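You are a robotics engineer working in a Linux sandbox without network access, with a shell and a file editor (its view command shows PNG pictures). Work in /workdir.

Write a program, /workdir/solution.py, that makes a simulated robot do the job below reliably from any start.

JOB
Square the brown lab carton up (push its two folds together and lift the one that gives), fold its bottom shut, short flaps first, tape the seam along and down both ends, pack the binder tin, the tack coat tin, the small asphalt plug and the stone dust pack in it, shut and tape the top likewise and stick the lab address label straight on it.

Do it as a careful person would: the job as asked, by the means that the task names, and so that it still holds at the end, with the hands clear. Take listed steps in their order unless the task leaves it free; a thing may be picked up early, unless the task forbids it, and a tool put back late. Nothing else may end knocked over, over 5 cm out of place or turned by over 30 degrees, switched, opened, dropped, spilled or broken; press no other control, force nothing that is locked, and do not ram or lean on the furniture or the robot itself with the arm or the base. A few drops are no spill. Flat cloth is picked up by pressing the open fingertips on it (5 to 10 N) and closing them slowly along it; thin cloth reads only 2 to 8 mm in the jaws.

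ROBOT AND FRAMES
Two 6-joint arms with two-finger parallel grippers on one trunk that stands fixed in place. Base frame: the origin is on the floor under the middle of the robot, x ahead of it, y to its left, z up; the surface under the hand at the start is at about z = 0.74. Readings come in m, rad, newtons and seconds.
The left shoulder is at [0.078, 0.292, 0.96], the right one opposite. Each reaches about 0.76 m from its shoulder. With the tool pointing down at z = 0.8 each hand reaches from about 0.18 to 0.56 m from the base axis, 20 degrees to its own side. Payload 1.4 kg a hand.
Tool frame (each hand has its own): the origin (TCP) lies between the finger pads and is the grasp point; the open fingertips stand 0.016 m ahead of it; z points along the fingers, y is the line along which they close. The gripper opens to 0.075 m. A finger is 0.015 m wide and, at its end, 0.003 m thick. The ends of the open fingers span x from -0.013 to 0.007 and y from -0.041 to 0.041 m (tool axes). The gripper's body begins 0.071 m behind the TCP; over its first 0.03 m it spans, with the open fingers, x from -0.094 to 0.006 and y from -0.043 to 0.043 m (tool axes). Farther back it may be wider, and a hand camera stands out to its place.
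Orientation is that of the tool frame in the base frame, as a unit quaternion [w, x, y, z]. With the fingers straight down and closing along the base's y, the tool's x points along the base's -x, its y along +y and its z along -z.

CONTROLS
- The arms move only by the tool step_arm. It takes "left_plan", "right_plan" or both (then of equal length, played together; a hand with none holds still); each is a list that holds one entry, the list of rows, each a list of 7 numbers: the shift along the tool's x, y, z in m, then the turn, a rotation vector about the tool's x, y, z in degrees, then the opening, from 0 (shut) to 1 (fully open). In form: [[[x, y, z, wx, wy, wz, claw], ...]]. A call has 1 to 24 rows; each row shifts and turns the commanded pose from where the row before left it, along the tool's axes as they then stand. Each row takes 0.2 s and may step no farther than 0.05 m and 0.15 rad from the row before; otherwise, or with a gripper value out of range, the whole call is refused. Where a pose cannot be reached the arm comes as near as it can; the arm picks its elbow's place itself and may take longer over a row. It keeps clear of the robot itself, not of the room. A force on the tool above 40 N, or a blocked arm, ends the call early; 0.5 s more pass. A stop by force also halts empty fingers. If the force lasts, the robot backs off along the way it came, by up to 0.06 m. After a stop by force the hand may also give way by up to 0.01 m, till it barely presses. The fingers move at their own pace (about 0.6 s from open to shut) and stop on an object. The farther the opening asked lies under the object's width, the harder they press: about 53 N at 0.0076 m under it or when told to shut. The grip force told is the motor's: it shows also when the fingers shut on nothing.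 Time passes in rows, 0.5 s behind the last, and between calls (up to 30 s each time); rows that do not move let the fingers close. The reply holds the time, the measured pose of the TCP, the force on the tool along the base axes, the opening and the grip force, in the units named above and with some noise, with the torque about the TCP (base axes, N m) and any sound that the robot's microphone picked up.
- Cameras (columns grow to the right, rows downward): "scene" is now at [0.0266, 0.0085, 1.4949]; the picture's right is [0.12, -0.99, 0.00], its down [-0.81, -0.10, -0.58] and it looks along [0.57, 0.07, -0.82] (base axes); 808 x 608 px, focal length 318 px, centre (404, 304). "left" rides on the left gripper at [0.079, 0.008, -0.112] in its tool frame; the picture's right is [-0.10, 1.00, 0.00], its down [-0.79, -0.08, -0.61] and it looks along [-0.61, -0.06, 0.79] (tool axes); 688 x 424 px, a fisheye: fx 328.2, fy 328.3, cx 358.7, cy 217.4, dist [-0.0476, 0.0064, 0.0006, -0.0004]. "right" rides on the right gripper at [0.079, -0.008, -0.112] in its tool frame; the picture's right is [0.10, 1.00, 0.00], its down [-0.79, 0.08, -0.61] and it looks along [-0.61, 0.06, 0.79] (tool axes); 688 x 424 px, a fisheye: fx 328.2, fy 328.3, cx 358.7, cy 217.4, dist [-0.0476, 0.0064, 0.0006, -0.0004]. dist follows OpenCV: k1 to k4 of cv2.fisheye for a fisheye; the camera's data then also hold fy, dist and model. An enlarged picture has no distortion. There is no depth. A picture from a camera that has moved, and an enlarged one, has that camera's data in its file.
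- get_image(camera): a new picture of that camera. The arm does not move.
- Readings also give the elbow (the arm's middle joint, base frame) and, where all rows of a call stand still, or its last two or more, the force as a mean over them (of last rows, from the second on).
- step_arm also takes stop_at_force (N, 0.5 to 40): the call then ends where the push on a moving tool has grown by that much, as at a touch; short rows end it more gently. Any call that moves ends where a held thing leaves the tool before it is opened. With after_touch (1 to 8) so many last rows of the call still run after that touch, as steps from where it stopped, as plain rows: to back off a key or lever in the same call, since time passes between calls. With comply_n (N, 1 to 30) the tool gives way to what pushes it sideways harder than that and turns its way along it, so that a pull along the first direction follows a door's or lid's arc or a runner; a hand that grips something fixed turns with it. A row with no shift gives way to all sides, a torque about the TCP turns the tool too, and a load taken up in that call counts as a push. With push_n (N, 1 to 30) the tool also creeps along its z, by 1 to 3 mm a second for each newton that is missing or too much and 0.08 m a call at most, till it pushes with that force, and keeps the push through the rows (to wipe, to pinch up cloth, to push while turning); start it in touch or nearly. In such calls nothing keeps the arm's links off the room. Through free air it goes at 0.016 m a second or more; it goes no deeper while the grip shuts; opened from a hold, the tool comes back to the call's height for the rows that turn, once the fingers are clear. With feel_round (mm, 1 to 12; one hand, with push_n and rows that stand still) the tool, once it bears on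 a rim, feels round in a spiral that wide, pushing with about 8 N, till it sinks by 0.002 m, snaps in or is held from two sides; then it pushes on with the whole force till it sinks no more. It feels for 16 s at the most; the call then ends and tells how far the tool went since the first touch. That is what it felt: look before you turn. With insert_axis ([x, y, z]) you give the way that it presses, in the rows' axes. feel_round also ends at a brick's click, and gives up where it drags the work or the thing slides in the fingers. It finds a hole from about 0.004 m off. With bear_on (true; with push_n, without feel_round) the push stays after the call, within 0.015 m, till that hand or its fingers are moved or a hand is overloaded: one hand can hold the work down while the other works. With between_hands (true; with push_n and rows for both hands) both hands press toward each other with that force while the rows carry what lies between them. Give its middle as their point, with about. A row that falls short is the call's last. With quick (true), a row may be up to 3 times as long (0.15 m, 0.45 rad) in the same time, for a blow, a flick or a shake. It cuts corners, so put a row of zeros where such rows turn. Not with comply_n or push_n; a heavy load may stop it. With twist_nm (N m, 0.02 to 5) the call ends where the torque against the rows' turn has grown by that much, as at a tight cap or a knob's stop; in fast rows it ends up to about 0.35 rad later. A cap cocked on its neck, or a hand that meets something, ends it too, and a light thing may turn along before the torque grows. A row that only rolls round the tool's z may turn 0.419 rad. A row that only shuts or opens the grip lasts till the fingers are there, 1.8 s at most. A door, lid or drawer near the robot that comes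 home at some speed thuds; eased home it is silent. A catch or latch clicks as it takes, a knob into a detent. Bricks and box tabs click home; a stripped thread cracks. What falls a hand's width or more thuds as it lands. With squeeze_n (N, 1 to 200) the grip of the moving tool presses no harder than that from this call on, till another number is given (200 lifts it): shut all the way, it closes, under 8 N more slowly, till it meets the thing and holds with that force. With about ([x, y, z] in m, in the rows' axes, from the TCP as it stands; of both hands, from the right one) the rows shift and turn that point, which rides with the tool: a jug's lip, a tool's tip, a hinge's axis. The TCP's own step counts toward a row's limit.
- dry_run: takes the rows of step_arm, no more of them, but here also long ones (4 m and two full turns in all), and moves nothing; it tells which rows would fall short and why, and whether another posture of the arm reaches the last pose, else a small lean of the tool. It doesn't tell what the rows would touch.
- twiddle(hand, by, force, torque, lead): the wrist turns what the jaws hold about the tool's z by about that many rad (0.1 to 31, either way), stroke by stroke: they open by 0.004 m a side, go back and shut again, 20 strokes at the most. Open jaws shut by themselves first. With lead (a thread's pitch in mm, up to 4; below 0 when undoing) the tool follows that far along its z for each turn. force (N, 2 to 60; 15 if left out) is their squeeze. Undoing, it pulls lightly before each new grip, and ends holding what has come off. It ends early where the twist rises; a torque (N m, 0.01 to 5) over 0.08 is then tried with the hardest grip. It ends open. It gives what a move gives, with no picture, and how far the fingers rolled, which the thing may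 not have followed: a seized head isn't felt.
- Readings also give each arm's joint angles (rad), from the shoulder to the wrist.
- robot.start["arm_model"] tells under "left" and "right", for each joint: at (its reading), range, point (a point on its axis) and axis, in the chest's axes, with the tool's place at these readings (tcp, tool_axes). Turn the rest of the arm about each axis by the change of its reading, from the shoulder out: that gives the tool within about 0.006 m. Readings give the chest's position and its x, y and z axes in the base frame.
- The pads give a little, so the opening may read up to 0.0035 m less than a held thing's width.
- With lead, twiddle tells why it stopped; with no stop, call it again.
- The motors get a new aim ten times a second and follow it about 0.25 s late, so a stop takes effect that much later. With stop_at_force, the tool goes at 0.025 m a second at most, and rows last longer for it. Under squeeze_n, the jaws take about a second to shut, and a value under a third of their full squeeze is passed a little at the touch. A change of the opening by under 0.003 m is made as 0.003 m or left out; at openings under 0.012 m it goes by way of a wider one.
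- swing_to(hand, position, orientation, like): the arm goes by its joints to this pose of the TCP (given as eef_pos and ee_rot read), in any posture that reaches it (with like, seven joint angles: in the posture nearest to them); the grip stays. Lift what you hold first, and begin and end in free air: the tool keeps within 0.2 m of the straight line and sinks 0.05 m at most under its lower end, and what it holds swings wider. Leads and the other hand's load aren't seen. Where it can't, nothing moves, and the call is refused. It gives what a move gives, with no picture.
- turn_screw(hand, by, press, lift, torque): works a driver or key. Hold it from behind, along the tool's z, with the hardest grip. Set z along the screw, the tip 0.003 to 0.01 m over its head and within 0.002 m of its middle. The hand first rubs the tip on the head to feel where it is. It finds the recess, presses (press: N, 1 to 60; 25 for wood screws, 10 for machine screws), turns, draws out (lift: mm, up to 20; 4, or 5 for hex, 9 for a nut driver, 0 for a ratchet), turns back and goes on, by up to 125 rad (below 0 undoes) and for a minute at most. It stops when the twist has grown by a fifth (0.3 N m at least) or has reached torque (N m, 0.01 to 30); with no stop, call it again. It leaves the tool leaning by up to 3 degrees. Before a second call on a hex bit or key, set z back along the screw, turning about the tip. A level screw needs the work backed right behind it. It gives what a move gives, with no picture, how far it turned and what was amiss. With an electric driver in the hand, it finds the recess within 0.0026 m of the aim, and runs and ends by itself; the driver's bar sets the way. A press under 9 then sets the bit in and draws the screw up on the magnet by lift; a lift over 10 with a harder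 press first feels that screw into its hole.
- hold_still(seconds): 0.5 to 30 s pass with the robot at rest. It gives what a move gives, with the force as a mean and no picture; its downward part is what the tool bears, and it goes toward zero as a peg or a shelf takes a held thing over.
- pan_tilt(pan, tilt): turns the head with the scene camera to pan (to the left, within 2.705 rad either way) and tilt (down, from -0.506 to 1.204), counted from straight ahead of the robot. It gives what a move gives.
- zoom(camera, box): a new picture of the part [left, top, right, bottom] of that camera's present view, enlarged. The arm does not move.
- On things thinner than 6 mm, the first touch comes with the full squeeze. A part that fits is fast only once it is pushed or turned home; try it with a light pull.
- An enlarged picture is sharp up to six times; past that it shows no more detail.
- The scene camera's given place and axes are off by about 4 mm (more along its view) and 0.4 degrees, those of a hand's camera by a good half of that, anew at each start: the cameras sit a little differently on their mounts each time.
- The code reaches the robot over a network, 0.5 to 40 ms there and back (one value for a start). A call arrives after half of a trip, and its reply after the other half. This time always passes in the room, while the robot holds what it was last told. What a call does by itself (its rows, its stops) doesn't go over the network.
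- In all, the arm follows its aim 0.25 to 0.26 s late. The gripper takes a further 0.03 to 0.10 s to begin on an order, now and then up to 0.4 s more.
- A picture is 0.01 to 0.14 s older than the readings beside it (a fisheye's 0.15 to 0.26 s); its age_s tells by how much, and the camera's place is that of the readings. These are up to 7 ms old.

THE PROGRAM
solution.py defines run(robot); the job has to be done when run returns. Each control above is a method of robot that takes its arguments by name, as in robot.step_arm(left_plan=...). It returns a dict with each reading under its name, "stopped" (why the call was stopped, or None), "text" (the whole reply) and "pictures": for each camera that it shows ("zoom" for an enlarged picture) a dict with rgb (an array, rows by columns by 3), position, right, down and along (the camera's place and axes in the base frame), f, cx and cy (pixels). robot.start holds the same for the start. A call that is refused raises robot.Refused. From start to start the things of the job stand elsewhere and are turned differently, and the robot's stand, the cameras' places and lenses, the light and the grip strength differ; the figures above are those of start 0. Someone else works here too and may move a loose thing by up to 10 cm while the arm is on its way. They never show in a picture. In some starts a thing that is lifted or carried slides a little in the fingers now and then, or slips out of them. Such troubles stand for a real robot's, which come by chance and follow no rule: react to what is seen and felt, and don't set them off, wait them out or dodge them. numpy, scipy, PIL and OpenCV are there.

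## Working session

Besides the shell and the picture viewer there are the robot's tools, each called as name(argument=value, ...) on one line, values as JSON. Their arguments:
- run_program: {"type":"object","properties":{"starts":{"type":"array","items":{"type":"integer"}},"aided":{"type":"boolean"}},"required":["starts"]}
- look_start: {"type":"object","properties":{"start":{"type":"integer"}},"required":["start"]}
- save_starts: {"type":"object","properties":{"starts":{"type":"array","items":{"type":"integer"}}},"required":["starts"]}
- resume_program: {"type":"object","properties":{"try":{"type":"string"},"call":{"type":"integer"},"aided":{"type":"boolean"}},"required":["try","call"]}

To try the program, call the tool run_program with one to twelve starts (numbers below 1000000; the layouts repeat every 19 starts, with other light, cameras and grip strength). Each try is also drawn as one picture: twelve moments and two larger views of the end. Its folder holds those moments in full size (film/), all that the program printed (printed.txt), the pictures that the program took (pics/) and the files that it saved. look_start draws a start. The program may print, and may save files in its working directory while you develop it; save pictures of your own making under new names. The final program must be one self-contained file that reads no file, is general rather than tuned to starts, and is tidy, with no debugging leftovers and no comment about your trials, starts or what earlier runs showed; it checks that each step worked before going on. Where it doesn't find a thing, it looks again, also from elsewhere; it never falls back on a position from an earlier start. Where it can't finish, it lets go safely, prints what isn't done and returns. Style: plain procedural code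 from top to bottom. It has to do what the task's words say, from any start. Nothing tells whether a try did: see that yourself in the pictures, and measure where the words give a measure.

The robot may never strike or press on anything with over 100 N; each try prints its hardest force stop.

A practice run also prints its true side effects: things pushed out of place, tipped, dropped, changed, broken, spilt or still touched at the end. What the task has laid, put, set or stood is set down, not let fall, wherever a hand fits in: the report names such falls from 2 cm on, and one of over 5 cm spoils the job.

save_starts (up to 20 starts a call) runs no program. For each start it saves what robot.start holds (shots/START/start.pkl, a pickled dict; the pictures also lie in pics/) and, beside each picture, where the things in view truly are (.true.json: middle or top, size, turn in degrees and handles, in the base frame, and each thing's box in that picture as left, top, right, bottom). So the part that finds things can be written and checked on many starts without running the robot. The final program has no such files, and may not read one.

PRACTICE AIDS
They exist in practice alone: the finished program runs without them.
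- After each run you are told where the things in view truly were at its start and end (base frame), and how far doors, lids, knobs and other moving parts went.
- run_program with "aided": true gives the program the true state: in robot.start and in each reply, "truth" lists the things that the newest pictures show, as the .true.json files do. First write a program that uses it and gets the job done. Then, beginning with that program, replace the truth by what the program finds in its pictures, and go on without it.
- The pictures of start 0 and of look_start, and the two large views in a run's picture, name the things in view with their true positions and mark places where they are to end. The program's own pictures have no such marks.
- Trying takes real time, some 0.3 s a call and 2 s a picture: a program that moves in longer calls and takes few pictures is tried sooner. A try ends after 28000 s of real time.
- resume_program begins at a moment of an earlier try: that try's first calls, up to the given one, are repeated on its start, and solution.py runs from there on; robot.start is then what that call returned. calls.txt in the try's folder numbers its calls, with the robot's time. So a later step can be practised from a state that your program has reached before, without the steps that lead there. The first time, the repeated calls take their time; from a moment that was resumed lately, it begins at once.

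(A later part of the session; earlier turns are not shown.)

run_program(starts=[202,203,204,205,206,207,208,209,210,211,212,213], aided=false)

```text
start 202: the program ran to its end; ended at 1687 s after 848 calls; force stops 0; side effects: none; picture: runs/094_start202/film.png
truly, at the start (base frame, m): binder tin middle [0.532, 0.199, 0.758], turned -29.0 degrees; brown lab carton inside top [0.237, 0.151, 0.828], turned -84.0 degrees; tack coat tin middle [0.542, -0.246, 0.758], turned -83.0 degrees; small asphalt plug middle [0.532, 0.101, 0.759], turned -101.0 degrees; stone dust pack middle [0.634, 0.309, 0.757], turned -11.0 degrees; lab address label middle [0.377, 0.385, 0.815], turned -95.0 degrees; brown lab carton back wall middle [0.3, -0.013, 0.752], turned to 178.0 degrees (shut 90.0, open 0.0); brown lab carton back bottom flap middle [0.206, -0.023, 0.752], turned to 0.0 degrees (shut 90.0, open 0.0); brown lab carton back top flap middle [0.393, -0.004, 0.752], turned to 0.0 degrees (shut 90.0, open 0.0); brown lab carton left wall middle [0.277, 0.195, 0.749], turned to 2.0 degrees (shut 90.0, open 0.0); brown lab carton left top flap middle [0.367, 0.205, 0.749], turned to 0.0 degrees (shut 90.0, open 0.0); label feeder middle [0.403, 0.383, 0.777], turned -95.0 degrees; brown lab carton left bottom flap middle [0.188, 0.186, 0.749], turned to 0.0 degrees (shut 90.0, open 0.0); brown lab carton front bottom flap middle [0.188, 0.146, 0.742], turned to 0.0 degrees (shut 90.0, open 0.0); brown lab carton front top flap middle [0.375, 0.165, 0.742], turned to 0.0 degrees (shut 90.0, open 0.0); red tape gun middle [0.314, -0.261, 0.769], turned 8.0 degrees
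truly, at the end (base frame, m): brown lab carton middle [0.314, -0.157, 0.876], turned -89.0 degrees; binder tin middle [0.532, 0.199, 0.758], turned -29.0 degrees; brown lab carton inside top [0.401, -0.155, 0.921], turned -89.0 degrees; tack coat tin middle [0.561, -0.371, 0.758], turned -98.0 degrees; small asphalt plug middle [0.532, 0.101, 0.759], turned -101.0 degrees; stone dust pack middle [0.634, 0.309, 0.757], turned -11.0 degrees; lab address label middle [0.377, 0.385, 0.815], turned -95.0 degrees; red tape gun middle [0.272, -0.602, 0.769], turned 19.0 degrees; brown lab carton right wall middle [0.404, -0.283, 0.876], turned to 88.8 degrees (shut 90.0, open 0.0); brown lab carton right bottom flap middle [0.404, -0.24, 0.923], turned to 90.0 degrees (shut 90.0, open 0.0); label feeder middle [0.403, 0.383, 0.777], turned -95.0 degrees; brown lab carton right top flap middle [0.404, -0.283, 0.787], turned to 0.0 degrees (shut 90.0, open 0.0); brown lab carton front bottom flap middle [0.358, -0.156, 0.927], turned to 90.3 degrees (shut 90.0, open 0.0)
truly, parts that move: brown lab carton back wall turns from 90 (shut) to 0 (open) degrees: 178 at the start, 45 to 178 on the way, 91.2 at the end; brown lab carton back bottom flap turns from 90 (shut) to 0 (open) degrees: 0 at the start, 0 to 90.3 on the way, 90.2 at the end; brown lab carton back top flap turns from 90 (shut) to 0 (open) degrees: 0 at the start, -0.3 to 2.2 on the way, 0.8 at the end; brown lab carton left wall turns from 90 (shut) to 0 (open) degrees: 2 at the start, 2 to 135 on the way, 88.8 at the end; brown lab carton left top flap turns from 90 (shut) to 0 (open) degrees: 0 at the start, 0 to 1.9 on the way, 0.6 at the end; brown lab carton left bottom flap turns from 90 (shut) to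 0 (open) degrees: 0 at the start, 0 to 148 on the way, 90 at the end; brown lab carton front bottom flap turns from 90 (shut) to 0 (open) degrees: 0 at the start, 0 to 90.3 on the way, 90.3 at the end; brown lab carton front top flap turns from 90 (shut) to 0 (open) degrees: 0 at the start, -2.6 to 1.7 on the way, 1.7 at the end
FAILED tape its bottom

start 203: the program ran to its end; ended at 1362 s after 772 calls; force stops 0; side effects: none; picture: runs/094_start203/film.png
truly, at the start (base frame, m): brown lab carton middle [0.3, 0.156, 0.742], turned -78.0 degrees; binder tin middle [0.473, 0.306, 0.758], turned -99.0 degrees; brown lab carton inside top [0.257, 0.147, 0.828], turned -78.0 degrees; tack coat tin middle [0.552, -0.271, 0.758], turned -71.0 degrees; small asphalt plug middle [0.519, 0.143, 0.759], turned -48.0 degrees; stone dust pack middle [0.46, 0.507, 0.757], turned 3.0 degrees; lab address label middle [0.289, 0.402, 0.815], turned -126.0 degrees; label feeder middle [0.31, 0.387, 0.777], turned -126.0 degrees; red tape gun middle [0.319, -0.267, 0.769], turned 12.0 degrees; brown lab carton left wall middle [0.292, 0.195, 0.749], turned to 2.0 degrees (shut 90.0, open 0.0); brown lab carton left top flap middle [0.38, 0.214, 0.749], turned to 0.0 degrees (shut 90.0, open 0.0); brown lab carton left bottom flap middle [0.204, 0.176, 0.749], turned to 0.0 degrees (shut 90.0, open 0.0); brown lab carton front top flap middle [0.392, 0.176, 0.742], turned to 0.0 degrees (shut 90.0, open 0.0); brown lab carton front bottom flap middle [0.209, 0.136, 0.742], turned to 0.0 degrees (shut 90.0, open 0.0); brown lab carton right bottom flap middle [0.257, -0.068, 0.745], turned to -0.0 degrees (shut 90.0, open 0.0); brown lab carton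 right wall middle [0.345, -0.049, 0.745], turned to 2.0 degrees (shut 90.0, open 0.0)
truly, at the end (base frame, m): brown lab carton middle [0.482, 0.001, 0.793], turned -90.0 degrees; brown lab carton inside top [0.395, 0.002, 0.748], turned -90.0 degrees; lab address label middle [0.35, 0.006, 0.845], turned -179.0 degrees; label feeder middle [0.31, 0.387, 0.777], turned -126.0 degrees; red tape gun middle [0.316, -0.269, 0.769], turned 13.0 degrees
truly, parts that move: brown lab carton left wall turns from 90 (shut) to 0 (open) degrees: 2 at the start, 2 to 135 on the way, 89.1 at the end; brown lab carton left top flap turns from 90 (shut) to 0 (open) degrees: 0 at the start, 0 to 156.4 on the way, 94.8 at the end; brown lab carton left bottom flap turns from 90 (shut) to 0 (open) degrees: 0 at the start, 0 to 155.5 on the way, 89.7 at the end; brown lab carton front top flap turns from 90 (shut) to 0 (open) degrees: 0 at the start, -1.8 to 90.5 on the way, 90.3 at the end; brown lab carton front bottom flap turns from 90 (shut) to 0 (open) degrees: 0 at the start, 0 to 90.4 on the way, 90 at the end; brown lab carton right bottom flap turns from 90 (shut) to 0 (open) degrees: -0 at the start, -0 to 142.9 on the way, 89.7 at the end; brown lab carton right wall turns from 90 (shut) to 0 (open) degrees: 2 at the start, 2 to 135 on the way, 89.1 at the end; brown lab carton right top flap turns from 90 (shut) to 0 (open) degrees: -0 at the start, -0 to 144.2 on the way, 90.5 at the end

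start 204: the program ran to its end; ended at 1364 s after 764 calls; force stops 0; side effects: none; picture: runs/094_start204/film.png
truly, at the start (base frame, m): binder tin middle [0.556, -0.017, 0.758], turned -48.0 degrees; brown lab carton inside top [0.274, -0.002, 0.828], turned -90.0 degrees; tack coat tin middle [0.63, -0.575, 0.758], turned 38.0 degrees; small asphalt plug middle [0.633, -0.367, 0.759], turned -10.0 degrees; stone dust pack middle [0.588, 0.238, 0.757], turned 1.0 degrees; lab address label middle [0.357, 0.256, 0.815], turned -98.0 degrees; brown lab carton left bottom flap middle [0.229, 0.038, 0.749], turned to 0.0 degrees (shut 90.0, open 0.0); brown lab carton left wall middle [0.319, 0.038, 0.749], turned to 2.0 degrees (shut 90.0, open 0.0); brown lab carton front bottom flap middle [0.225, -0.002, 0.742], turned to 0.0 degrees (shut 90.0, open 0.0); brown lab carton left top flap middle [0.409, 0.037, 0.749], turned to 0.0 degrees (shut 90.0, open 0.0); brown lab carton front top flap middle [0.413, -0.003, 0.742], turned to 0.0 degrees (shut 90.0, open 0.0); brown lab carton back wall middle [0.317, -0.172, 0.752], turned to 178.0 degrees (shut 90.0, open 0.0); label feeder middle [0.382, 0.252, 0.777], turned -98.0 degrees; brown lab carton back bottom flap middle [0.224, -0.172, 0.752], turned to 0.0 degrees (shut 90.0, open 0.0); brown lab carton back top flap middle [0.411, -0.173, 0.752], turned to 0.0 degrees (shut 90.0, open 0.0); red tape gun middle [0.361, -0.389, 0.769], turned 8.0 degrees
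truly, at the end (base frame, m): brown lab carton middle [0.479, -0.021, 0.793], turned -90.0 degrees; lab address label middle [0.348, -0.022, 0.845], turned -180.0 degrees; red tape gun middle [0.36, -0.389, 0.769], turned 9.0 degrees; label feeder middle [0.382, 0.252, 0.777], turned -98.0 degrees
truly, parts that move: brown lab carton left bottom flap turns from 90 (shut) to 0 (open) degrees: 0 at the start, 0 to 151.2 on the way, 89.7 at the end; brown lab carton left wall turns from 90 (shut) to 0 (open) degrees: 2 at the start, 2 to 135 on the way, 89.7 at the end; brown lab carton front bottom flap turns from 90 (shut) to 0 (open) degrees: 0 at the start, 0 to 90.3 on the way, 90 at the end; brown lab carton left top flap turns from 90 (shut) to 0 (open) degrees: 0 at the start, 0 to 154 on the way, 93.2 at the end; brown lab carton front top flap turns from 90 (shut) to 0 (open) degrees: 0 at the start, -0.2 to 90.5 on the way, 90.3 at the end; brown lab carton back wall turns from 90 (shut) to 0 (open) degrees: 178 at the start, 45 to 178 on the way, 90.3 at the end; brown lab carton back bottom flap turns from 90 (shut) to 0 (open) degrees: 0 at the start, 0 to 90.3 on the way, 89.9 at the end; brown lab carton back top flap turns from 90 (shut) to 0 (open) degrees: 0 at the start, -0.8 to 90.5 on the way, 90.1 at the end

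start 205: the program ran to its end; ended at 1293 s after 745 calls; force stops 0; side effects: none; picture: runs/094_start205/film.png
truly, at the start (base frame, m): binder tin middle [0.568, 0.136, 0.758], turned -117.0 degrees; brown lab carton inside top [0.327, 0.138, 0.828], turned -97.0 degrees; tack coat tin middle [0.683, -0.219, 0.758], turned -133.0 degrees; small asphalt plug middle [0.639, -0.422, 0.759], turned 140.0 degrees; stone dust pack middle [0.604, 0.483, 0.757], turned 136.0 degrees; lab address label middle [0.438, 0.444, 0.815], turned -106.0 degrees; brown lab carton back bottom flap middle [0.258, -0.025, 0.752], turned to 0.0 degrees (shut 90.0, open 0.0); brown lab carton back wall middle [0.351, -0.036, 0.752], turned to 178.0 degrees (shut 90.0, open 0.0); brown lab carton left bottom flap middle [0.286, 0.183, 0.749], turned to 0.0 degrees (shut 90.0, open 0.0); brown lab carton left wall middle [0.376, 0.173, 0.749], turned to 2.0 degrees (shut 90.0, open 0.0); brown lab carton front bottom flap middle [0.278, 0.144, 0.742], turned to 0.0 degrees (shut 90.0, open 0.0); brown lab carton back top flap middle [0.444, -0.047, 0.752], turned to 0.0 degrees (shut 90.0, open 0.0); brown lab carton left top flap middle [0.465, 0.162, 0.749], turned to 0.0 degrees (shut 90.0, open 0.0); brown lab carton front top flap middle [0.464, 0.122, 0.742], turned to 0.0 degrees (shut 90.0, open 0.0); label feeder middle [0.463, 0.437, 0.777], turned -106.0 degrees; red tape gun middle [0.37, -0.275, 0.769], turned 10.0 degrees
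truly, at the end (base frame, m): brown lab carton middle [0.479, -0.02, 0.792], turned -90.0 degrees; lab address label middle [0.353, -0.018, 0.845], turned -179.0 degrees; label feeder middle [0.463, 0.437, 0.777], turned -106.0 degrees; red tape gun middle [0.362, -0.276, 0.769], turned 10.0 degrees
truly, parts that move: brown lab carton back bottom flap turns from 90 (shut) to 0 (open) degrees: 0 at the start, 0 to 90.3 on the way, 90 at the end; brown lab carton back wall turns from 90 (shut) to 0 (open) degrees: 178 at the start, 49.7 to 178 on the way, 91 at the end; brown lab carton left bottom flap turns from 90 (shut) to 0 (open) degrees: 0 at the start, 0 to 151.1 on the way, 89.7 at the end; brown lab carton left wall turns from 90 (shut) to 0 (open) degrees: 2 at the start, 2 to 130.3 on the way, 89 at the end; brown lab carton front bottom flap turns from 90 (shut) to 0 (open) degrees: 0 at the start, 0 to 90.3 on the way, 90 at the end; brown lab carton back top flap turns from 90 (shut) to 0 (open) degrees: 0 at the start, 0 to 90.4 on the way, 90.2 at the end; brown lab carton left top flap turns from 90 (shut) to 0 (open) degrees: 0 at the start, 0 to 153.4 on the way, 92.7 at the end; brown lab carton front top flap turns from 90 (shut) to 0 (open) degrees: 0 at the start, -2.5 to 90.4 on the way, 90.2 at the end

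start 206: the program ran to its end; ended at 1320 s after 733 calls; force stops 0; side effects: none; picture: runs/094_start206/film.png
truly, at the start (base frame, m): binder tin middle [0.312, 0.409, 0.758], turned 113.0 degrees; brown lab carton inside top [0.365, 0.135, 0.828], turned -90.0 degrees; tack coat tin middle [0.579, -0.419, 0.758], turned -116.0 degrees; small asphalt plug middle [0.667, -0.263, 0.759], turned -162.0 degrees; stone dust pack middle [0.609, 0.333, 0.757], turned -176.0 degrees; lab address label middle [0.405, 0.38, 0.815], turned -90.0 degrees; brown lab carton back bottom flap middle [0.316, -0.035, 0.752], turned to 0.0 degrees (shut 90.0, open 0.0); brown lab carton left bottom flap middle [0.32, 0.175, 0.749], turned to 0.0 degrees (shut 90.0, open 0.0); brown lab carton left wall middle [0.41, 0.175, 0.749], turned to 2.0 degrees (shut 90.0, open 0.0); brown lab carton front bottom flap middle [0.316, 0.135, 0.742], turned to 0.0 degrees (shut 90.0, open 0.0); brown lab carton back wall middle [0.41, -0.035, 0.752], turned to 178.0 degrees (shut 90.0, open 0.0); label feeder middle [0.431, 0.38, 0.777], turned -90.0 degrees; brown lab carton left top flap middle [0.5, 0.175, 0.749], turned to 0.0 degrees (shut 90.0, open 0.0); brown lab carton front top flap middle [0.504, 0.135, 0.742], turned to 0.0 degrees (shut 90.0, open 0.0); brown lab carton back top flap middle [0.504, -0.035, 0.752], turned to 0.0 degrees (shut 90.0, open 0.0); red tape gun middle [0.416, -0.271, 0.769], turned 10.0 degrees
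truly, at the end (base frame, m): brown lab carton middle [0.479, -0.018, 0.792], turned -89.0 degrees; lab address label middle [0.35, -0.023, 0.845], turned -179.0 degrees; label feeder middle [0.431, 0.38, 0.777], turned -90.0 degrees; red tape gun middle [0.421, -0.271, 0.769], turned 10.0 degrees
truly, parts that move: brown lab carton back bottom flap turns from 90 (shut) to 0 (open) degrees: 0 at the start, 0 to 90.4 on the way, 89.9 at the end; brown lab carton left bottom flap turns from 90 (shut) to 0 (open) degrees: 0 at the start, 0 to 152.6 on the way, 89.8 at the end; brown lab carton left wall turns from 90 (shut) to 0 (open) degrees: 2 at the start, 2 to 135 on the way, 90.2 at the end; brown lab carton front bottom flap turns from 90 (shut) to 0 (open) degrees: 0 at the start, 0 to 90.4 on the way, 90 at the end; brown lab carton back wall turns from 90 (shut) to 0 (open) degrees: 178 at the start, 45 to 178 on the way, 89.8 at the end; brown lab carton left top flap turns from 90 (shut) to 0 (open) degrees: 0 at the start, 0 to 154 on the way, 93.2 at the end; brown lab carton front top flap turns from 90 (shut) to 0 (open) degrees: 0 at the start, -2.9 to 90.5 on the way, 90.3 at the end; brown lab carton back top flap turns from 90 (shut) to 0 (open) degrees: 0 at the start, 0 to 90.5 on the way, 90.1 at the end

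start 207: the program ran to its end; ended at 1323 s after 727 calls; force stops 0; side effects: none; picture: runs/094_start207/film.png
truly, at the start (base frame, m): brown lab carton middle [0.32, 0.037, 0.742], turned -88.0 degrees; binder tin middle [0.544, 0.196, 0.758], turned -95.0 degrees; brown lab carton inside top [0.275, 0.035, 0.828], turned -88.0 degrees; tack coat tin middle [0.454, -0.572, 0.758], turned 105.0 degrees; small asphalt plug middle [0.574, 0.062, 0.759], turned 178.0 degrees; stone dust pack middle [0.644, 0.352, 0.757], turned 139.0 degrees; lab address label middle [0.388, 0.285, 0.815], turned -55.0 degrees; brown lab carton back bottom flap middle [0.233, -0.136, 0.752], turned to 0.0 degrees (shut 90.0, open 0.0); brown lab carton back wall middle [0.327, -0.132, 0.752], turned to 178.0 degrees (shut 90.0, open 0.0); brown lab carton front bottom flap middle [0.226, 0.033, 0.742], turned to 0.0 degrees (shut 90.0, open 0.0); brown lab carton left bottom flap middle [0.228, 0.074, 0.749], turned to 0.0 degrees (shut 90.0, open 0.0); brown lab carton left wall middle [0.318, 0.077, 0.749], turned to 2.0 degrees (shut 90.0, open 0.0); brown lab carton back top flap middle [0.421, -0.129, 0.752], turned to 0.0 degrees (shut 90.0, open 0.0); label feeder middle [0.409, 0.3, 0.777], turned -55.0 degrees; brown lab carton front top flap middle [0.414, 0.041, 0.742], turned to 0.0 degrees (shut 90.0, open 0.0); brown lab carton left top flap middle [0.408, 0.081, 0.749], turned to 0.0 degrees (shut 90.0, open 0.0)
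truly, at the end (base frame, m): brown lab carton middle [0.462, -0.058, 0.793], turned -89.0 degrees; brown lab carton inside top [0.375, -0.059, 0.748], turned -89.0 degrees; lab address label middle [0.332, -0.048, 0.845], turned -179.0 degrees; red tape gun middle [0.368, -0.336, 0.769], turned 13.0 degrees; label feeder middle [0.409, 0.3, 0.777], turned -55.0 degrees
truly, parts that move: brown lab carton back bottom flap turns from 90 (shut) to 0 (open) degrees: 0 at the start, 0 to 90.5 on the way, 89.9 at the end; brown lab carton back wall turns from 90 (shut) to 0 (open) degrees: 178 at the start, 45 to 178 on the way, 90.6 at the end; brown lab carton front bottom flap turns from 90 (shut) to 0 (open) degrees: 0 at the start, 0 to 90.5 on the way, 90 at the end; brown lab carton left bottom flap turns from 90 (shut) to 0 (open) degrees: 0 at the start, 0 to 155.8 on the way, 90.5 at the end; brown lab carton left wall turns from 90 (shut) to 0 (open) degrees: 2 at the start, 2 to 135 on the way, 89.4 at the end; brown lab carton back top flap turns from 90 (shut) to 0 (open) degrees: 0 at the start, 0 to 90.7 on the way, 90.2 at the end; brown lab carton front top flap turns from 90 (shut) to 0 (open) degrees: 0 at the start, -0.8 to 90.6 on the way, 90.4 at the end; brown lab carton left top flap turns from 90 (shut) to 0 (open) degrees: 0 at the start, 0 to 157.9 on the way, 95.5 at the end

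start 208: the program ran to its end; ended at 1342 s after 771 calls; force stops 0; side effects: none; picture: runs/094_start208/film.png
truly, at the start (base frame, m): brown lab carton middle [0.31, 0.035, 0.742], turned -90.0 degrees; binder tin middle [0.567, 0.276, 0.758], turned -70.0 degrees; brown lab carton inside top [0.265, 0.035, 0.828], turned -90.0 degrees; tack coat tin middle [0.532, -0.224, 0.758], turned 24.0 degrees; small asphalt plug middle [0.568, -0.425, 0.759], turned 172.0 degrees; stone dust pack middle [0.447, 0.361, 0.757], turned 159.0 degrees; lab address label middle [0.305, 0.28, 0.815], turned -90.0 degrees; red tape gun middle [0.316, -0.371, 0.769], turned 10.0 degrees; label feeder middle [0.331, 0.28, 0.777], turned -90.0 degrees; brown lab carton right wall middle [0.31, -0.175, 0.745], turned to 2.0 degrees (shut 90.0, open 0.0); brown lab carton right bottom flap middle [0.22, -0.175, 0.745], turned to -0.0 degrees (shut 90.0, open 0.0); brown lab carton right top flap middle [0.4, -0.175, 0.745], turned to -0.0 degrees (shut 90.0, open 0.0); brown lab carton back wall middle [0.31, -0.135, 0.752], turned to 178.0 degrees (shut 90.0, open 0.0); brown lab carton back bottom flap middle [0.216, -0.135, 0.752], turned to 0.0 degrees (shut 90.0, open 0.0); brown lab carton back top flap middle [0.404, -0.135, 0.752], turned to 0.0 degrees (shut 90.0, open 0.0)
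truly, at the end (base frame, m): brown lab carton middle [0.48, -0.061, 0.792], turned -90.0 degrees; lab address label middle [0.351, -0.059, 0.845], turned -179.0 degrees; red tape gun middle [0.326, -0.377, 0.769], turned 11.0 degrees; label feeder middle [0.331, 0.28, 0.777], turned -90.0 degrees
truly, parts that move: brown lab carton right wall turns from 90 (shut) to 0 (open) degrees: 2 at the start, 2 to 135 on the way, 90 at the end; brown lab carton right bottom flap turns from 90 (shut) to 0 (open) degrees: -0 at the start, -0 to 144.4 on the way, 89.7 at the end; brown lab carton right top flap turns from 90 (shut) to 0 (open) degrees: -0 at the start, -0 to 145.5 on the way, 90.6 at the end; brown lab carton back wall turns from 90 (shut) to 0 (open) degrees: 178 at the start, 45 to 178 on the way, 90 at the end; brown lab carton back bottom flap turns from 90 (shut) to 0 (open) degrees: 0 at the start, 0 to 90.4 on the way, 90 at the end; brown lab carton back top flap turns from 90 (shut) to 0 (open) degrees: 0 at the start, 0 to 90.5 on the way, 90.2 at the end; brown lab carton left top flap turns from 90 (shut) to 0 (open) degrees: 0 at the start, 0 to 154.9 on the way, 93.6 at the end; brown lab carton front top flap turns from 90 (shut) to 0 (open) degrees: 0 at the start, -0.4 to 90.5 on the way, 90.3 at the end

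start 209: the program ran to its end; ended at 1501 s after 867 calls; force stops 1, the hardest at 40 N; side effects: none; picture: runs/094_start209/film.png
truly, at the start (base frame, m): binder tin middle [0.656, -0.006, 0.758], turned -77.0 degrees; brown lab carton inside top [0.402, 0.124, 0.828], turned -85.0 degrees; tack coat tin middle [0.732, -0.351, 0.758], turned 88.0 degrees; small asphalt plug middle [0.761, -0.267, 0.759], turned -18.0 degrees; stone dust pack middle [0.672, 0.183, 0.757], turned 155.0 degrees; lab address label middle [0.392, 0.354, 0.815], turned -53.0 degrees; brown lab carton left bottom flap middle [0.353, 0.16, 0.749], turned to 0.0 degrees (shut 90.0, open 0.0); brown lab carton front bottom flap middle [0.353, 0.12, 0.742], turned to 0.0 degrees (shut 90.0, open 0.0); brown lab carton left wall middle [0.443, 0.167, 0.749], turned to 2.0 degrees (shut 90.0, open 0.0); label feeder middle [0.413, 0.369, 0.777], turned -53.0 degrees; brown lab carton back bottom flap middle [0.367, -0.05, 0.752], turned to 0.0 degrees (shut 90.0, open 0.0); brown lab carton left top flap middle [0.532, 0.175, 0.749], turned to 0.0 degrees (shut 90.0, open 0.0); brown lab carton front top flap middle [0.54, 0.135, 0.742], turned to 0.0 degrees (shut 90.0, open 0.0); brown lab carton back wall middle [0.46, -0.042, 0.752], turned to 178.0 degrees (shut 90.0, open 0.0); brown lab carton right bottom flap middle [0.374, -0.089, 0.745], turned to -0.0 degrees (shut 90.0, open 0.0); red tape gun middle [0.498, -0.247, 0.769], turned 6.0 degrees
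truly, at the end (base frame, m): brown lab carton middle [0.484, -0.117, 0.792], turned -91.0 degrees; binder tin middle [0.431, -0.121, 0.762], turned -141.0 degrees; tack coat tin middle [0.431, -0.118, 0.798], turned 179.0 degrees; small asphalt plug middle [0.798, -0.308, 0.759], turned -11.0 degrees; stone dust pack middle [0.364, -0.119, 0.76], turned 90.0 degrees; lab address label middle [0.392, 0.354, 0.815], turned -53.0 degrees; red tape gun middle [0.384, -0.576, 0.769], turned 37.0 degrees; brown lab carton right top flap middle [0.394, -0.244, 0.882], turned to 0.0 degrees (shut 90.0, open 0.0); label feeder middle [0.413, 0.369, 0.777], turned -53.0 degrees; brown lab carton right wall middle [0.394, -0.244, 0.792], turned to 88.3 degrees (shut 90.0, open 0.0); brown lab carton back top flap middle [0.311, -0.118, 0.886], turned to 1.2 degrees (shut 90.0, open 0.0)
truly, parts that move: brown lab carton left bottom flap turns from 90 (shut) to 0 (open) degrees: 0 at the start, 0 to 155.7 on the way, 90.5 at the end; brown lab carton front bottom flap turns from 90 (shut) to 0 (open) degrees: 0 at the start, 0 to 90.4 on the way, 90.2 at the end; brown lab carton left wall turns from 90 (shut) to 0 (open) degrees: 2 at the start, 2 to 135 on the way, 88.3 at the end; brown lab carton back bottom flap turns from 90 (shut) to 0 (open) degrees: 0 at the start, 0 to 90.4 on the way, 90 at the end; brown lab carton left top flap turns from 90 (shut) to 0 (open) degrees: 0 at the start, 0 to 2.7 on the way, 1 at the end; brown lab carton front top flap turns from 90 (shut) to 0 (open) degrees: 0 at the start, -0.5 to 1.1 on the way, 0.6 at the end; brown lab carton back wall turns from 90 (shut) to 0 (open) degrees: 178 at the start, 45 to 178 on the way, 91.7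 at the end; brown lab carton right bottom flap turns from 90 (shut) to 0 (open) degrees: -0 at the start, -0 to 145.5 on the way, 90 at the end
FAILED pack the small asphalt plug

start 210: the program ran to its end; ended at 1355 s after 772 calls; force stops 0; side effects: none; picture: runs/094_start210/film.png
truly, at the start (base frame, m): brown lab carton middle [0.41, 0.085, 0.742], turned -90.0 degrees; binder tin middle [0.616, 0.18, 0.758], turned -126.0 degrees; brown lab carton inside top [0.365, 0.085, 0.828], turned -90.0 degrees; tack coat tin middle [0.627, -0.47, 0.758], turned 18.0 degrees; small asphalt plug middle [0.698, -0.364, 0.759], turned 2.0 degrees; stone dust pack middle [0.683, 0.318, 0.757], turned -74.0 degrees; lab address label middle [0.405, 0.33, 0.815], turned -90.0 degrees; red tape gun middle [0.416, -0.321, 0.769], turned 10.0 degrees; label feeder middle [0.431, 0.33, 0.777], turned -90.0 degrees; brown lab carton right bottom flap middle [0.32, -0.125, 0.745], turned to -0.0 degrees (shut 90.0, open 0.0); brown lab carton left bottom flap middle [0.32, 0.125, 0.749], turned to 0.0 degrees (shut 90.0, open 0.0); brown lab carton right wall middle [0.41, -0.125, 0.745], turned to 2.0 degrees (shut 90.0, open 0.0); brown lab carton back bottom flap middle [0.316, -0.085, 0.752], turned to 0.0 degrees (shut 90.0, open 0.0); brown lab carton left wall middle [0.41, 0.125, 0.749], turned to 2.0 degrees (shut 90.0, open 0.0); brown lab carton back wall middle [0.41, -0.085, 0.752], turned to 178.0 degrees (shut 90.0, open 0.0); brown lab carton front bottom flap middle [0.316, 0.085, 0.742], turned to 0.0 degrees (shut 90.0, open 0.0)
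truly, at the end (base frame, m): brown lab carton middle [0.478, -0.062, 0.792], turned -92.0 degrees; lab address label middle [0.351, -0.058, 0.845], turned 179.0 degrees; label feeder middle [0.431, 0.33, 0.777], turned -90.0 degrees; red tape gun middle [0.417, -0.324, 0.769], turned 10.0 degrees
truly, parts that move: brown lab carton right bottom flap turns from 90 (shut) to 0 (open) degrees: -0 at the start, -0 to 143.5 on the way, 89.7 at the end; brown lab carton left bottom flap turns from 90 (shut) to 0 (open) degrees: 0 at the start, 0 to 152.9 on the way, 89.8 at the end; brown lab carton right wall turns from 90 (shut) to 0 (open) degrees: 2 at the start, 2 to 135 on the way, 88.4 at the end; brown lab carton back bottom flap turns from 90 (shut) to 0 (open) degrees: 0 at the start, 0 to 90.3 on the way, 89.9 at the end; brown lab carton left wall turns from 90 (shut) to 0 (open) degrees: 2 at the start, 2 to 135 on the way, 88.4 at the end; brown lab carton back wall turns from 90 (shut) to 0 (open) degrees: 178 at the start, 45 to 178 on the way, 91.6 at the end; brown lab carton front bottom flap turns from 90 (shut) to 0 (open) degrees: 0 at the start, 0 to 90.3 on the way, 90 at the end; brown lab carton right top flap turns from 90 (shut) to 0 (open) degrees: -0 at the start, -0 to 144.2 on the way, 90 at the end

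start 211: the program ran to its end; ended at 1393 s after 782 calls; force stops 0; side effects: none; picture: runs/094_start211/film.png
truly, at the start (base frame, m): brown lab carton middle [0.31, 0.185, 0.742], turned -90.0 degrees; binder tin middle [0.487, 0.138, 0.758], turned 17.0 degrees; brown lab carton inside top [0.265, 0.185, 0.828], turned -90.0 degrees; tack coat tin middle [0.569, -0.209, 0.758], turned -170.0 degrees; small asphalt plug middle [0.502, 0.033, 0.759], turned -97.0 degrees; stone dust pack middle [0.525, 0.234, 0.757], turned -141.0 degrees; lab address label middle [0.305, 0.43, 0.815], turned -90.0 degrees; label feeder middle [0.331, 0.43, 0.777], turned -90.0 degrees; red tape gun middle [0.316, -0.221, 0.769], turned 10.0 degrees; brown lab carton left wall middle [0.31, 0.225, 0.749], turned to 2.0 degrees (shut 90.0, open 0.0); brown lab carton left top flap middle [0.4, 0.225, 0.749], turned to 0.0 degrees (shut 90.0, open 0.0); brown lab carton left bottom flap middle [0.22, 0.225, 0.749], turned to 0.0 degrees (shut 90.0, open 0.0); brown lab carton front top flap middle [0.404, 0.185, 0.742], turned to 0.0 degrees (shut 90.0, open 0.0); brown lab carton front bottom flap middle [0.216, 0.185, 0.742], turned to 0.0 degrees (shut 90.0, open 0.0); brown lab carton right wall middle [0.31, -0.025, 0.745], turned to 2.0 degrees (shut 90.0, open 0.0); brown lab carton right bottom flap middle [0.22, -0.025, 0.745], turned to -0.0 degrees (shut 90.0, open 0.0)
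truly, at the end (base frame, m): brown lab carton middle [0.478, 0.037, 0.793], turned -90.0 degrees; lab address label middle [0.35, 0.041, 0.845], turned -179.0 degrees; label feeder middle [0.331, 0.43, 0.777], turned -90.0 degrees; red tape gun middle [0.318, -0.222, 0.769], turned 10.0 degrees
truly, parts that move: brown lab carton left wall turns from 90 (shut) to 0 (open) degrees: 2 at the start, 2 to 135 on the way, 90 at the end; brown lab carton left top flap turns from 90 (shut) to 0 (open) degrees: 0 at the start, 0 to 156.3 on the way, 94.5 at the end; brown lab carton left bottom flap turns from 90 (shut) to 0 (open) degrees: 0 at the start, 0 to 153.1 on the way, 89.7 at the end; brown lab carton front top flap turns from 90 (shut) to 0 (open) degrees: 0 at the start, -3 to 90.6 on the way, 90.3 at the end; brown lab carton front bottom flap turns from 90 (shut) to 0 (open) degrees: 0 at the start, 0 to 90.3 on the way, 90 at the end; brown lab carton right wall turns from 90 (shut) to 0 (open) degrees: 2 at the start, 2 to 135 on the way, 90 at the end; brown lab carton right bottom flap turns from 90 (shut) to 0 (open) degrees: -0 at the start, -0 to 142.7 on the way, 89.7 at the end; brown lab carton right top flap turns from 90 (shut) to 0 (open) degrees: -0 at the start, -0 to 145.4 on the way, 91 at the end

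start 212: the program ran to its end; ended at 1346 s after 779 calls; force stops 0; side effects: none; picture: runs/094_start212/film.png
truly, at the start (base frame, m): binder tin middle [0.54, 0.124, 0.758], turned 32.0 degrees; brown lab carton inside top [0.27, 0.059, 0.828], turned -87.0 degrees; tack coat tin middle [0.613, -0.465, 0.758], turned 55.0 degrees; small asphalt plug middle [0.649, -0.342, 0.759], turned 49.0 degrees; stone dust pack middle [0.528, 0.357, 0.757], turned -125.0 degrees; lab address label middle [0.306, 0.287, 0.815], turned -82.0 degrees; red tape gun middle [0.322, -0.344, 0.769], turned 6.0 degrees; label feeder middle [0.331, 0.291, 0.777], turned -82.0 degrees; brown lab carton right bottom flap middle [0.236, -0.153, 0.745], turned to -0.0 degrees (shut 90.0, open 0.0); brown lab carton right wall middle [0.326, -0.149, 0.745], turned to 2.0 degrees (shut 90.0, open 0.0); brown lab carton back bottom flap middle [0.23, -0.113, 0.752], turned to 0.0 degrees (shut 90.0, open 0.0); brown lab carton right top flap middle [0.415, -0.144, 0.745], turned to -0.0 degrees (shut 90.0, open 0.0); brown lab carton back wall middle [0.324, -0.108, 0.752], turned to 178.0 degrees (shut 90.0, open 0.0)
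truly, at the end (base frame, m): brown lab carton middle [0.496, -0.042, 0.792], turned -92.0 degrees; lab address label middle [0.368, -0.035, 0.845], turned 178.0 degrees; red tape gun middle [0.321, -0.345, 0.769], turned 6.0 degrees; label feeder middle [0.331, 0.291, 0.777], turned -82.0 degrees
truly, parts that move: brown lab carton right bottom flap turns from 90 (shut) to 0 (open) degrees: -0 at the start, -0 to 143.5 on the way, 89.7 at the end; brown lab carton right wall turns from 90 (shut) to 0 (open) degrees: 2 at the start, 2 to 135 on the way, 88.3 at the end; brown lab carton back bottom flap turns from 90 (shut) to 0 (open) degrees: 0 at the start, 0 to 90.3 on the way, 89.9 at the end; brown lab carton right top flap turns from 90 (shut) to 0 (open) degrees: -0 at the start, -0 to 143.6 on the way, 90 at the end; brown lab carton back wall turns from 90 (shut) to 0 (open) degrees: 178 at the start, 45 to 178 on the way, 91.7 at the end; brown lab carton back top flap turns from 90 (shut) to 0 (open) degrees: 0 at the start, -0.1 to 90.3 on the way, 90 at the end; brown lab carton left top flap turns from 90 (shut) to 0 (open) degrees: 0 at the start, 0 to 155 on the way, 93.7 at the end; brown lab carton front top flap turns from 90 (shut) to 0 (open) degrees: 0 at the start, -1.5 to 90.4 on the way, 90.2 at the end

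start 213: the program ran to its end; ended at 1466 s after 775 calls; force stops 0; side effects: none; picture: runs/094_start213/film.png
truly, at the start (base frame, m): brown lab carton middle [0.41, 0.085, 0.742], turned -90.0 degrees; binder tin middle [0.669, 0.335, 0.758], turned -121.0 degrees; brown lab carton inside top [0.365, 0.085, 0.828], turned -90.0 degrees; tack coat tin middle [0.685, -0.439, 0.758], turned 27.0 degrees; small asphalt plug middle [0.619, 0.047, 0.759], turned 9.0 degrees; stone dust pack middle [0.559, 0.416, 0.757], turned -168.0 degrees; lab address label middle [0.405, 0.33, 0.815], turned -90.0 degrees; brown lab carton back bottom flap middle [0.316, -0.085, 0.752], turned to 0.0 degrees (shut 90.0, open 0.0); brown lab carton front bottom flap middle [0.316, 0.085, 0.742], turned to 0.0 degrees (shut 90.0, open 0.0); brown lab carton back wall middle [0.41, -0.085, 0.752], turned to 178.0 degrees (shut 90.0, open 0.0); brown lab carton left bottom flap middle [0.32, 0.125, 0.749], turned to 0.0 degrees (shut 90.0, open 0.0); brown lab carton left wall middle [0.41, 0.125, 0.749], turned to 2.0 degrees (shut 90.0, open 0.0); brown lab carton back top flap middle [0.504, -0.085, 0.752], turned to 0.0 degrees (shut 90.0, open 0.0); label feeder middle [0.431, 0.33, 0.777], turned -90.0 degrees; brown lab carton front top flap middle [0.504, 0.085, 0.742], turned to 0.0 degrees (shut 90.0, open 0.0); brown lab carton left top flap middle [0.5, 0.125, 0.749], turned to 0.0 degrees (shut 90.0, open 0.0)
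truly, at the end (base frame, m): brown lab carton middle [0.318, -0.157, 0.876], turned -89.0 degrees; binder tin middle [0.669, 0.335, 0.758], turned -121.0 degrees; brown lab carton inside top [0.404, -0.156, 0.921], turned -89.0 degrees; tack coat tin middle [0.685, -0.439, 0.758], turned 27.0 degrees; small asphalt plug middle [0.619, 0.047, 0.759], turned 9.0 degrees; stone dust pack middle [0.559, 0.416, 0.757], turned -168.0 degrees; lab address label middle [0.405, 0.33, 0.815], turned -90.0 degrees; brown lab carton right wall middle [0.406, -0.285, 0.876], turned to 88.8 degrees (shut 90.0, open 0.0); red tape gun middle [0.394, -0.618, 0.769], turned 48.0 degrees; brown lab carton right bottom flap middle [0.406, -0.241, 0.923], turned to 90.0 degrees (shut 90.0, open 0.0); brown lab carton right top flap middle [0.406, -0.285, 0.787], turned to 0.0 degrees (shut 90.0, open 0.0); label feeder middle [0.431, 0.33, 0.777], turned -90.0 degrees; brown lab carton front bottom flap middle [0.361, -0.157, 0.927], turned to 90.3 degrees (shut 90.0, open 0.0)
truly, parts that move: brown lab carton back bottom flap turns from 90 (shut) to 0 (open) degrees: 0 at the start, 0 to 90.3 on the way, 90.2 at the end; brown lab carton front bottom flap turns from 90 (shut) to 0 (open) degrees: 0 at the start, 0 to 90.3 on the way, 90.3 at the end; brown lab carton back wall turns from 90 (shut) to 0 (open) degrees: 178 at the start, 45 to 178 on the way, 91.2 at the end; brown lab carton left bottom flap turns from 90 (shut) to 0 (open) degrees: 0 at the start, 0 to 148.9 on the way, 90 at the end; brown lab carton left wall turns from 90 (shut) to 0 (open) degrees: 2 at the start, 2 to 135 on the way, 88.8 at the end; brown lab carton back top flap turns from 90 (shut) to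 0 (open) degrees: 0 at the start, 0 to 5.3 on the way, 0.5 at the end; brown lab carton front top flap turns from 90 (shut) to 0 (open) degrees: 0 at the start, -3.6 to 1.2 on the way, 1 at the end; brown lab carton left top flap turns from 90 (shut) to 0 (open) degrees: 0 at the start, 0 to 2.5 on the way, 0.7 at the end
FAILED tape its bottom
```

```bash
cd /workdir; for s in 202 213; do echo "=== $s"; sed -n '/== step 12/,$p' runs/094_start$s/log.txt | grep -v "choose\|seen" | cut -c1-170 | head -70; done
```

```text
=== 202
244 419 == step 12 tape its bottom cpu 22
251 425   carton on flaps [ 0.39 -0.12] -87.9 fold 90.0 share 0.93 wall - bot -,-,-,- top -,-,-,-
261 446   carton on flaps [ 0.411 -0.147] -92.2 fold 90.0 share 0.93 wall - bot -,-,-,- top -,-,-,-
271 459   regauge [-2.8 -0.7 -2.7] -0.2 None 
278 473   carton on flaps [ 0.41  -0.145] -90.8 fold 90.0 share 0.97 wall - bot -,-,-,- top -,-,-,-
281 482   regauge [ 6.8  3.2 -0.3] 2.9 None 
285 492   regauge [ 0.3 -0.2  0. ] -0.7 None heard: rip, rip
290 507   regauge [-1.2 -1.4  0. ] 0.0 None eard: rip, ripheard: snap
299 531   regauge [-6.4  3.4 -0.2] -1.5 None heard: rip, ripheard: rip
311 565   regauge [ 7.  -2.2 -0.2] 1.3 None  ripheard: ripheard: snap
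323 588   carton on flaps [ 0.405 -0.147] -92.6 fold 90.0 share 0.96 wall - bot -,-,-,- top -,-,-,-
324 588   taped scene False
324 588 tape_seam: the seam is not taped all along
325 588   carton on flaps [ 0.405 -0.147] -92.0 fold 90.0 share 0.96 wall - bot -,-,-,- top -,-,-,-
326 588   taped scene False
330 588   carton on flaps [ 0.405 -0.147] -92.6 fold 90.0 share 0.96 wall - bot -,-,-,- top -,-,-,-
340 602   regauge [-0.9  0.1 -3. ] -0.4 None  ripheard: ripheard: snap
347 616   carton on flaps [ 0.408 -0.147] -90.1 fold 90.0 share 0.97 wall - bot -,-,-,- top -,-,-,-
350 626   regauge [ 7.7  2.9 -0.4] 3.1 None  ripheard: ripheard: snap
354 635   regauge [-0.2 -0.7 -0. ] -0.6 None heard: rip, rip
359 650   regauge [-1.3 -1.3 -0. ] -0.4 None  rip, ripheard: snap, rip
368 674   regauge [-6.   3.5 -0.1] -0.8 None , ripheard: ripheard: rip
380 710   regauge [ 6.8 -2.7 -0.1] 0.9 None  ripheard: ripheard: snap
392 734   carton on flaps [ 0.401 -0.151] -93.2 fold 90.0 share 0.96 wall - bot -,-,-,- top -,-,-,-
393 734   taped scene False
393 734 tape_seam: the seam is not taped all along
394 734   carton on flaps [ 0.401 -0.151] -93.2 fold 90.0 share 0.96 wall - bot -,-,-,- top -,-,-,-
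395 734   taped scene False
399 734   carton on flaps [ 0.402 -0.151] -93.2 fold 90.0 share 0.96 wall - bot -,-,-,- top -,-,-,-
409 755   carton on flaps [ 0.411 -0.148] -91.9 fold 90.0 share 0.96 wall - bot -,-,-,- top -,-,-,-
418 767   regauge [-1.1  0.2 -2.7] -0.4 None  ripheard: ripheard: snap
425 781   carton on flaps [ 0.414 -0.145] -90.0 fold 90.0 share 0.97 wall - bot -,-,-,- top -,-,-,-
428 791   regauge [ 7.9  3.1 -0.4] 2.8 None  ripheard: ripheard: snap
432 800   regauge [-0.8 -1.2 -0. ] -0.2 None heard: rip, rip
437 815   regauge [-0.6 -0.9 -0. ] -0.3 None  ripheard: snapheard: rip
446 839   regauge [-6.8  3.  -0.1] -1.0 None heard: rip, ripheard: rip
458 875   regauge [ 7.  -2.1 -0.1] 0.9 None  ripheard: ripheard: snap
470 899   carton on flaps [ 0.407 -0.151] -93.3 fold 90.0 share 0.96 wall - bot -,-,-,- top -,-,-,-
471 899   taped scene False
471 899 tape_seam: the seam is not taped all along
472 899   carton on flaps [ 0.406 -0.151] -93.3 fold 90.0 share 0.96 wall - bot -,-,-,- top -,-,-,-
473 899   taped scene False
477 899   carton on flaps [ 0.407 -0.151] -93.3 fold 90.0 share 0.96 wall - bot -,-,-,- top -,-,-,-
487 920   carton on flaps [ 0.412 -0.148] -91.4 fold 90.0 share 0.96 wall - bot -,-,-,- top -,-,-,-
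496 932   regauge [-1.  -0.2 -3. ] -0.3 None  ripheard: ripheard: snap
503 947   carton on flaps [ 0.414 -0.145] -89.9 fold 90.0 share 0.97 wall - bot -,-,-,- top -,-,-,-
506 956   regauge [ 7.4  2.7 -0.4] 3.0 None  ripheard: ripheard: snap
510 966   regauge [-0.2 -0.3 -0. ] -0.5 None heard: rip, rip, rip
515 981   regauge [-1.  -0.9 -0. ] -0.2 None  rip, rip, ripheard: snap
524 1005   regauge [-6.7  3.4 -0.1] -1.2 None heard: rip, ripheard: rip
536 1041   regauge [ 7.3 -2.5 -0.1] 1.0 None  ripheard: ripheard: snap
548 1065   carton on flaps [ 0.406 -0.151] -93.0 fold 90.0 share 0.96 wall - bot -,-,-,- top -,-,-,-
549 1065   taped scene False
549 1065 tape_seam: the seam is not taped all along
550 1065   carton on flaps [ 0.407 -0.151] -93.3 fold 90.0 share 0.96 wall - bot -,-,-,- top -,-,-,-
551 1065   taped scene False
555 1065   carton on flaps [ 0.406 -0.151] -93.3 fold 90.0 share 0.96 wall - bot -,-,-,- top -,-,-,-
565 1086   carton on flaps [ 0.412 -0.149] -91.2 fold 90.0 share 0.96 wall - bot -,-,-,- top -,-,-,-
574 1098   regauge [-1.5  0.2 -3.4] -0.3 None  ripheard: ripheard: snap
581 1112   carton on flaps [ 0.414 -0.146] -89.9 fold 90.0 share 0.97 wall - bot -,-,-,- top -,-,-,-
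584 1122   regauge [ 7.3  2.6 -0.4] 3.1 None  ripheard: ripheard: snap
588 1131   regauge [-0.1 -0.5 -0. ] -0.4 None heard: rip, rip
593 1146   regauge [-1.2 -1.1 -0. ] -0.5 None eard: rip, ripheard: snap
602 1170   regauge [-6.   3.3 -0.1] -0.9 None heard: rip, ripheard: rip
614 1206   regauge [ 7.1 -2.4 -0.2] 1.2 None eard: rip, ripheard: snap
626 1230   carton on flaps [ 0.406 -0.151] -93.0 fold 90.0 share 0.96 wall - bot -,-,-,- top -,-,-,-
627 1230   taped scene False
627 1230 tape_seam: the seam is not taped all along
628 1230   carton on flaps [ 0.407 -0.151] -93.2 fold 90.0 share 0.96 wall - bot -,-,-,- top -,-,-,-
629 1230   taped scene False
=== 213
221 372 == step 12 tape its bottom cpu 22
228 379   carton on flaps [ 0.394 -0.121] -86.1 fold 90.0 share 0.92 wall - bot -,-,-,- top -,-,-,-
238 400   carton on flaps [ 0.412 -0.149] -91.7 fold 90.0 share 0.93 wall - bot -,-,-,- top -,-,-,-
249 413   regauge [-1.5  0.4 -2.1] -0.2 None 
256 427   carton on flaps [ 0.413 -0.145] -90.2 fold 90.0 share 0.97 wall - bot -,-,-,- top -,-,-,-
259 436   regauge [ 8.7  0.1 -0.6] 3.7 None 
263 445   regauge [-0.5 -0.1 -0. ] -0.6 None heard: rip, rip
268 460   regauge [-0.9 -1.  -0. ] -0.3 None eard: rip, ripheard: snap
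277 484   regauge [-4.5  5.1 -0.1] -1.1 None , ripheard: ripheard: rip
289 518   regauge [ 5.1 -4.  -0.1] 1.1 None  ripheard: ripheard: snap
300 540   carton on flaps [ 0.407 -0.154] -89.4 fold 90.0 share 0.95 wall - bot -,-,-,- top -,-,-,-
301 540   taped scene False
301 540 tape_seam: the seam is not taped all along
302 540   carton on flaps [ 0.406 -0.154] -89.6 fold 90.0 share 0.95 wall - bot -,-,-,- top -,-,-,-
303 540   taped scene False
307 540   carton on flaps [ 0.406 -0.154] -89.9 fold 90.0 share 0.95 wall - bot -,-,-,- top -,-,-,-
317 553   regauge [ 0.6 -0.5 -2.3] -0.0 None  ripheard: ripheard: snap
324 568   carton on flaps [ 0.409 -0.149] -89.3 fold 90.0 share 0.97 wall - bot -,-,-,- top -,-,-,-
325 570   !! stopped stopped in row 5 (right hand): the held thing left the tool; the commanded pose is now the measured one
327 572   !! at [('attempt', 2235), ('tape_seam', 1904), ('travel', 629)] ('left', array([ 0.402, -0.07 ,  0.932]), [-1.3, 1.2, -0.5]) ('right', array([ 0.358, -0.659,  0
328 572 tape_seam: the move was stopped: stopped in row 5 (right hand): the held thing left the tool; the commanded pose is now the measured one
331 580 withdraw: the gun slipped out of the fingers
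334 583   carton on flaps [ 0.409 -0.154] -90.5 fold 90.0 share 0.96 wall - bot -,-,-,- top -,-,-,-
335 583   taped scene False
340 583   carton on flaps [ 0.409 -0.156] -89.9 fold 90.0 share 0.96 wall - bot -,-,-,- top -,-,-,-
350 596   regauge [-0.1  0.  -3.5] -0.1 None  ripheard: ripheard: snap
357 610   carton on flaps [ 0.412 -0.15 ] -89.6 fold 90.0 share 0.97 wall - bot -,-,-,- top -,-,-,-
360 619   regauge [ 7.4  0.4 -0.4] 3.3 None  ripheard: ripheard: snap
364 628   regauge [0.6 0.  0. ] -0.4 None heard: rip, rip
369 643   regauge [-0.8 -1.2  0. ] 0.2 None eard: rip, ripheard: snap
378 667   regauge [-4.4  5.1 -0.1] -1.3 None , ripheard: ripheard: rip
390 701   regauge [ 5.1 -4.1 -0.1] 1.0 None  ripheard: ripheard: snap
401 721   carton on flaps [ 0.407 -0.162] -89.6 fold 90.0 share 0.95 wall - bot -,-,-,- top -,-,-,-
402 721   taped scene False
402 721 tape_seam: the seam is not taped all along
403 721   carton on flaps [ 0.406 -0.162] -89.9 fold 90.0 share 0.95 wall - bot -,-,-,- top -,-,-,-
404 721   taped scene False
408 721   carton on flaps [ 0.407 -0.161] -89.8 fold 90.0 share 0.95 wall - bot -,-,-,- top -,-,-,-
421 737   regauge [-0.8  1.1 -6.1] -0.3 None  ripheard: ripheard: snap
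428 750   carton on flaps [ 0.409 -0.156] -90.1 fold 90.0 share 0.97 wall - bot -,-,-,- top -,-,-,-
431 759   regauge [ 7.5  0.1 -0.5] 3.7 None  ripheard: ripheard: snap
435 768   regauge [ 0.2 -0.5  0. ] -0.4 None heard: rip, rip, rip
440 783   regauge [-0.8 -1.   0. ] 0.1 None  rip, rip, ripheard: snap
449 807   regauge [-4.9  5.2 -0.1] -1.3 None , ripheard: ripheard: rip
461 841   regauge [ 0.9 -4.6 -0. ] 1.5 None  ripheard: ripheard: snap
474 863   carton on flaps [ 0.402 -0.164] -89.3 fold 90.0 share 0.95 wall - bot -,-,-,- top -,-,-,-
475 863   taped scene False
475 863 tape_seam: the seam is not taped all along
476 863   carton on flaps [ 0.402 -0.165] -89.3 fold 90.0 share 0.95 wall - bot -,-,-,- top -,-,-,-
477 863   taped scene False
482 863   carton on flaps [ 0.402 -0.164] -89.3 fold 90.0 share 0.95 wall - bot -,-,-,- top -,-,-,-
492 885   carton on flaps [ 0.41  -0.153] -89.7 fold 90.0 share 0.95 wall - bot -,-,-,- top -,-,-,-
505 900   regauge [-0.5  1.1 -2.1] -0.3 None  ripheard: ripheard: snap
512 913   carton on flaps [ 0.412 -0.148] -89.7 fold 90.0 share 0.97 wall - bot -,-,-,- top -,-,-,-
515 922   regauge [ 7.5 -0.1 -0.9] 6.5 None  ripheard: ripheard: snap
519 931   regauge [ 0.3 -0.4  0. ] -0.4 None heard: rip, rip, rip
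524 946   regauge [-1.4 -0.9 -0. ] -0.3 None  rip, rip, ripheard: snap
533 970   regauge [-4.6  5.1 -0.1] -1.0 None , ripheard: ripheard: rip
545 1004   regauge [ 5.3 -5.3 -0.1] 1.1 None  ripheard: ripheard: snap
556 1025   carton on flaps [ 0.406 -0.16 ] -89.4 fold 90.0 share 0.95 wall - bot -,-,-,- top -,-,-,-
557 1025   taped scene False
557 1025 tape_seam: the seam is not taped all along
558 1025   carton on flaps [ 0.406 -0.16 ] -89.2 fold 90.0 share 0.95 wall - bot -,-,-,- top -,-,-,-
559 1025   taped scene False
563 1025   carton on flaps [ 0.406 -0.16 ] -89.2 fold 90.0 share 0.95 wall - bot -,-,-,- top -,-,-,-
572 1038   regauge [-1.1  0.6 -4.7] -0.3 None  ripheard: ripheard: snap
579 1051   carton on flaps [ 0.407 -0.154] -89.2 fold 90.0 share 0.97 wall - bot -,-,-,- top -,-,-,-
582 1060   regauge [ 8.   1.2 -0.5] 3.4 None  ripheard: ripheard: snap
586 1070   regauge [-6.  -1.1  0. ] 0.2 None heard: rip, rip, rip
591 1084   regauge [-1.1 -1.1 -0. ] -0.3 None  rip, rip, ripheard: snap
```

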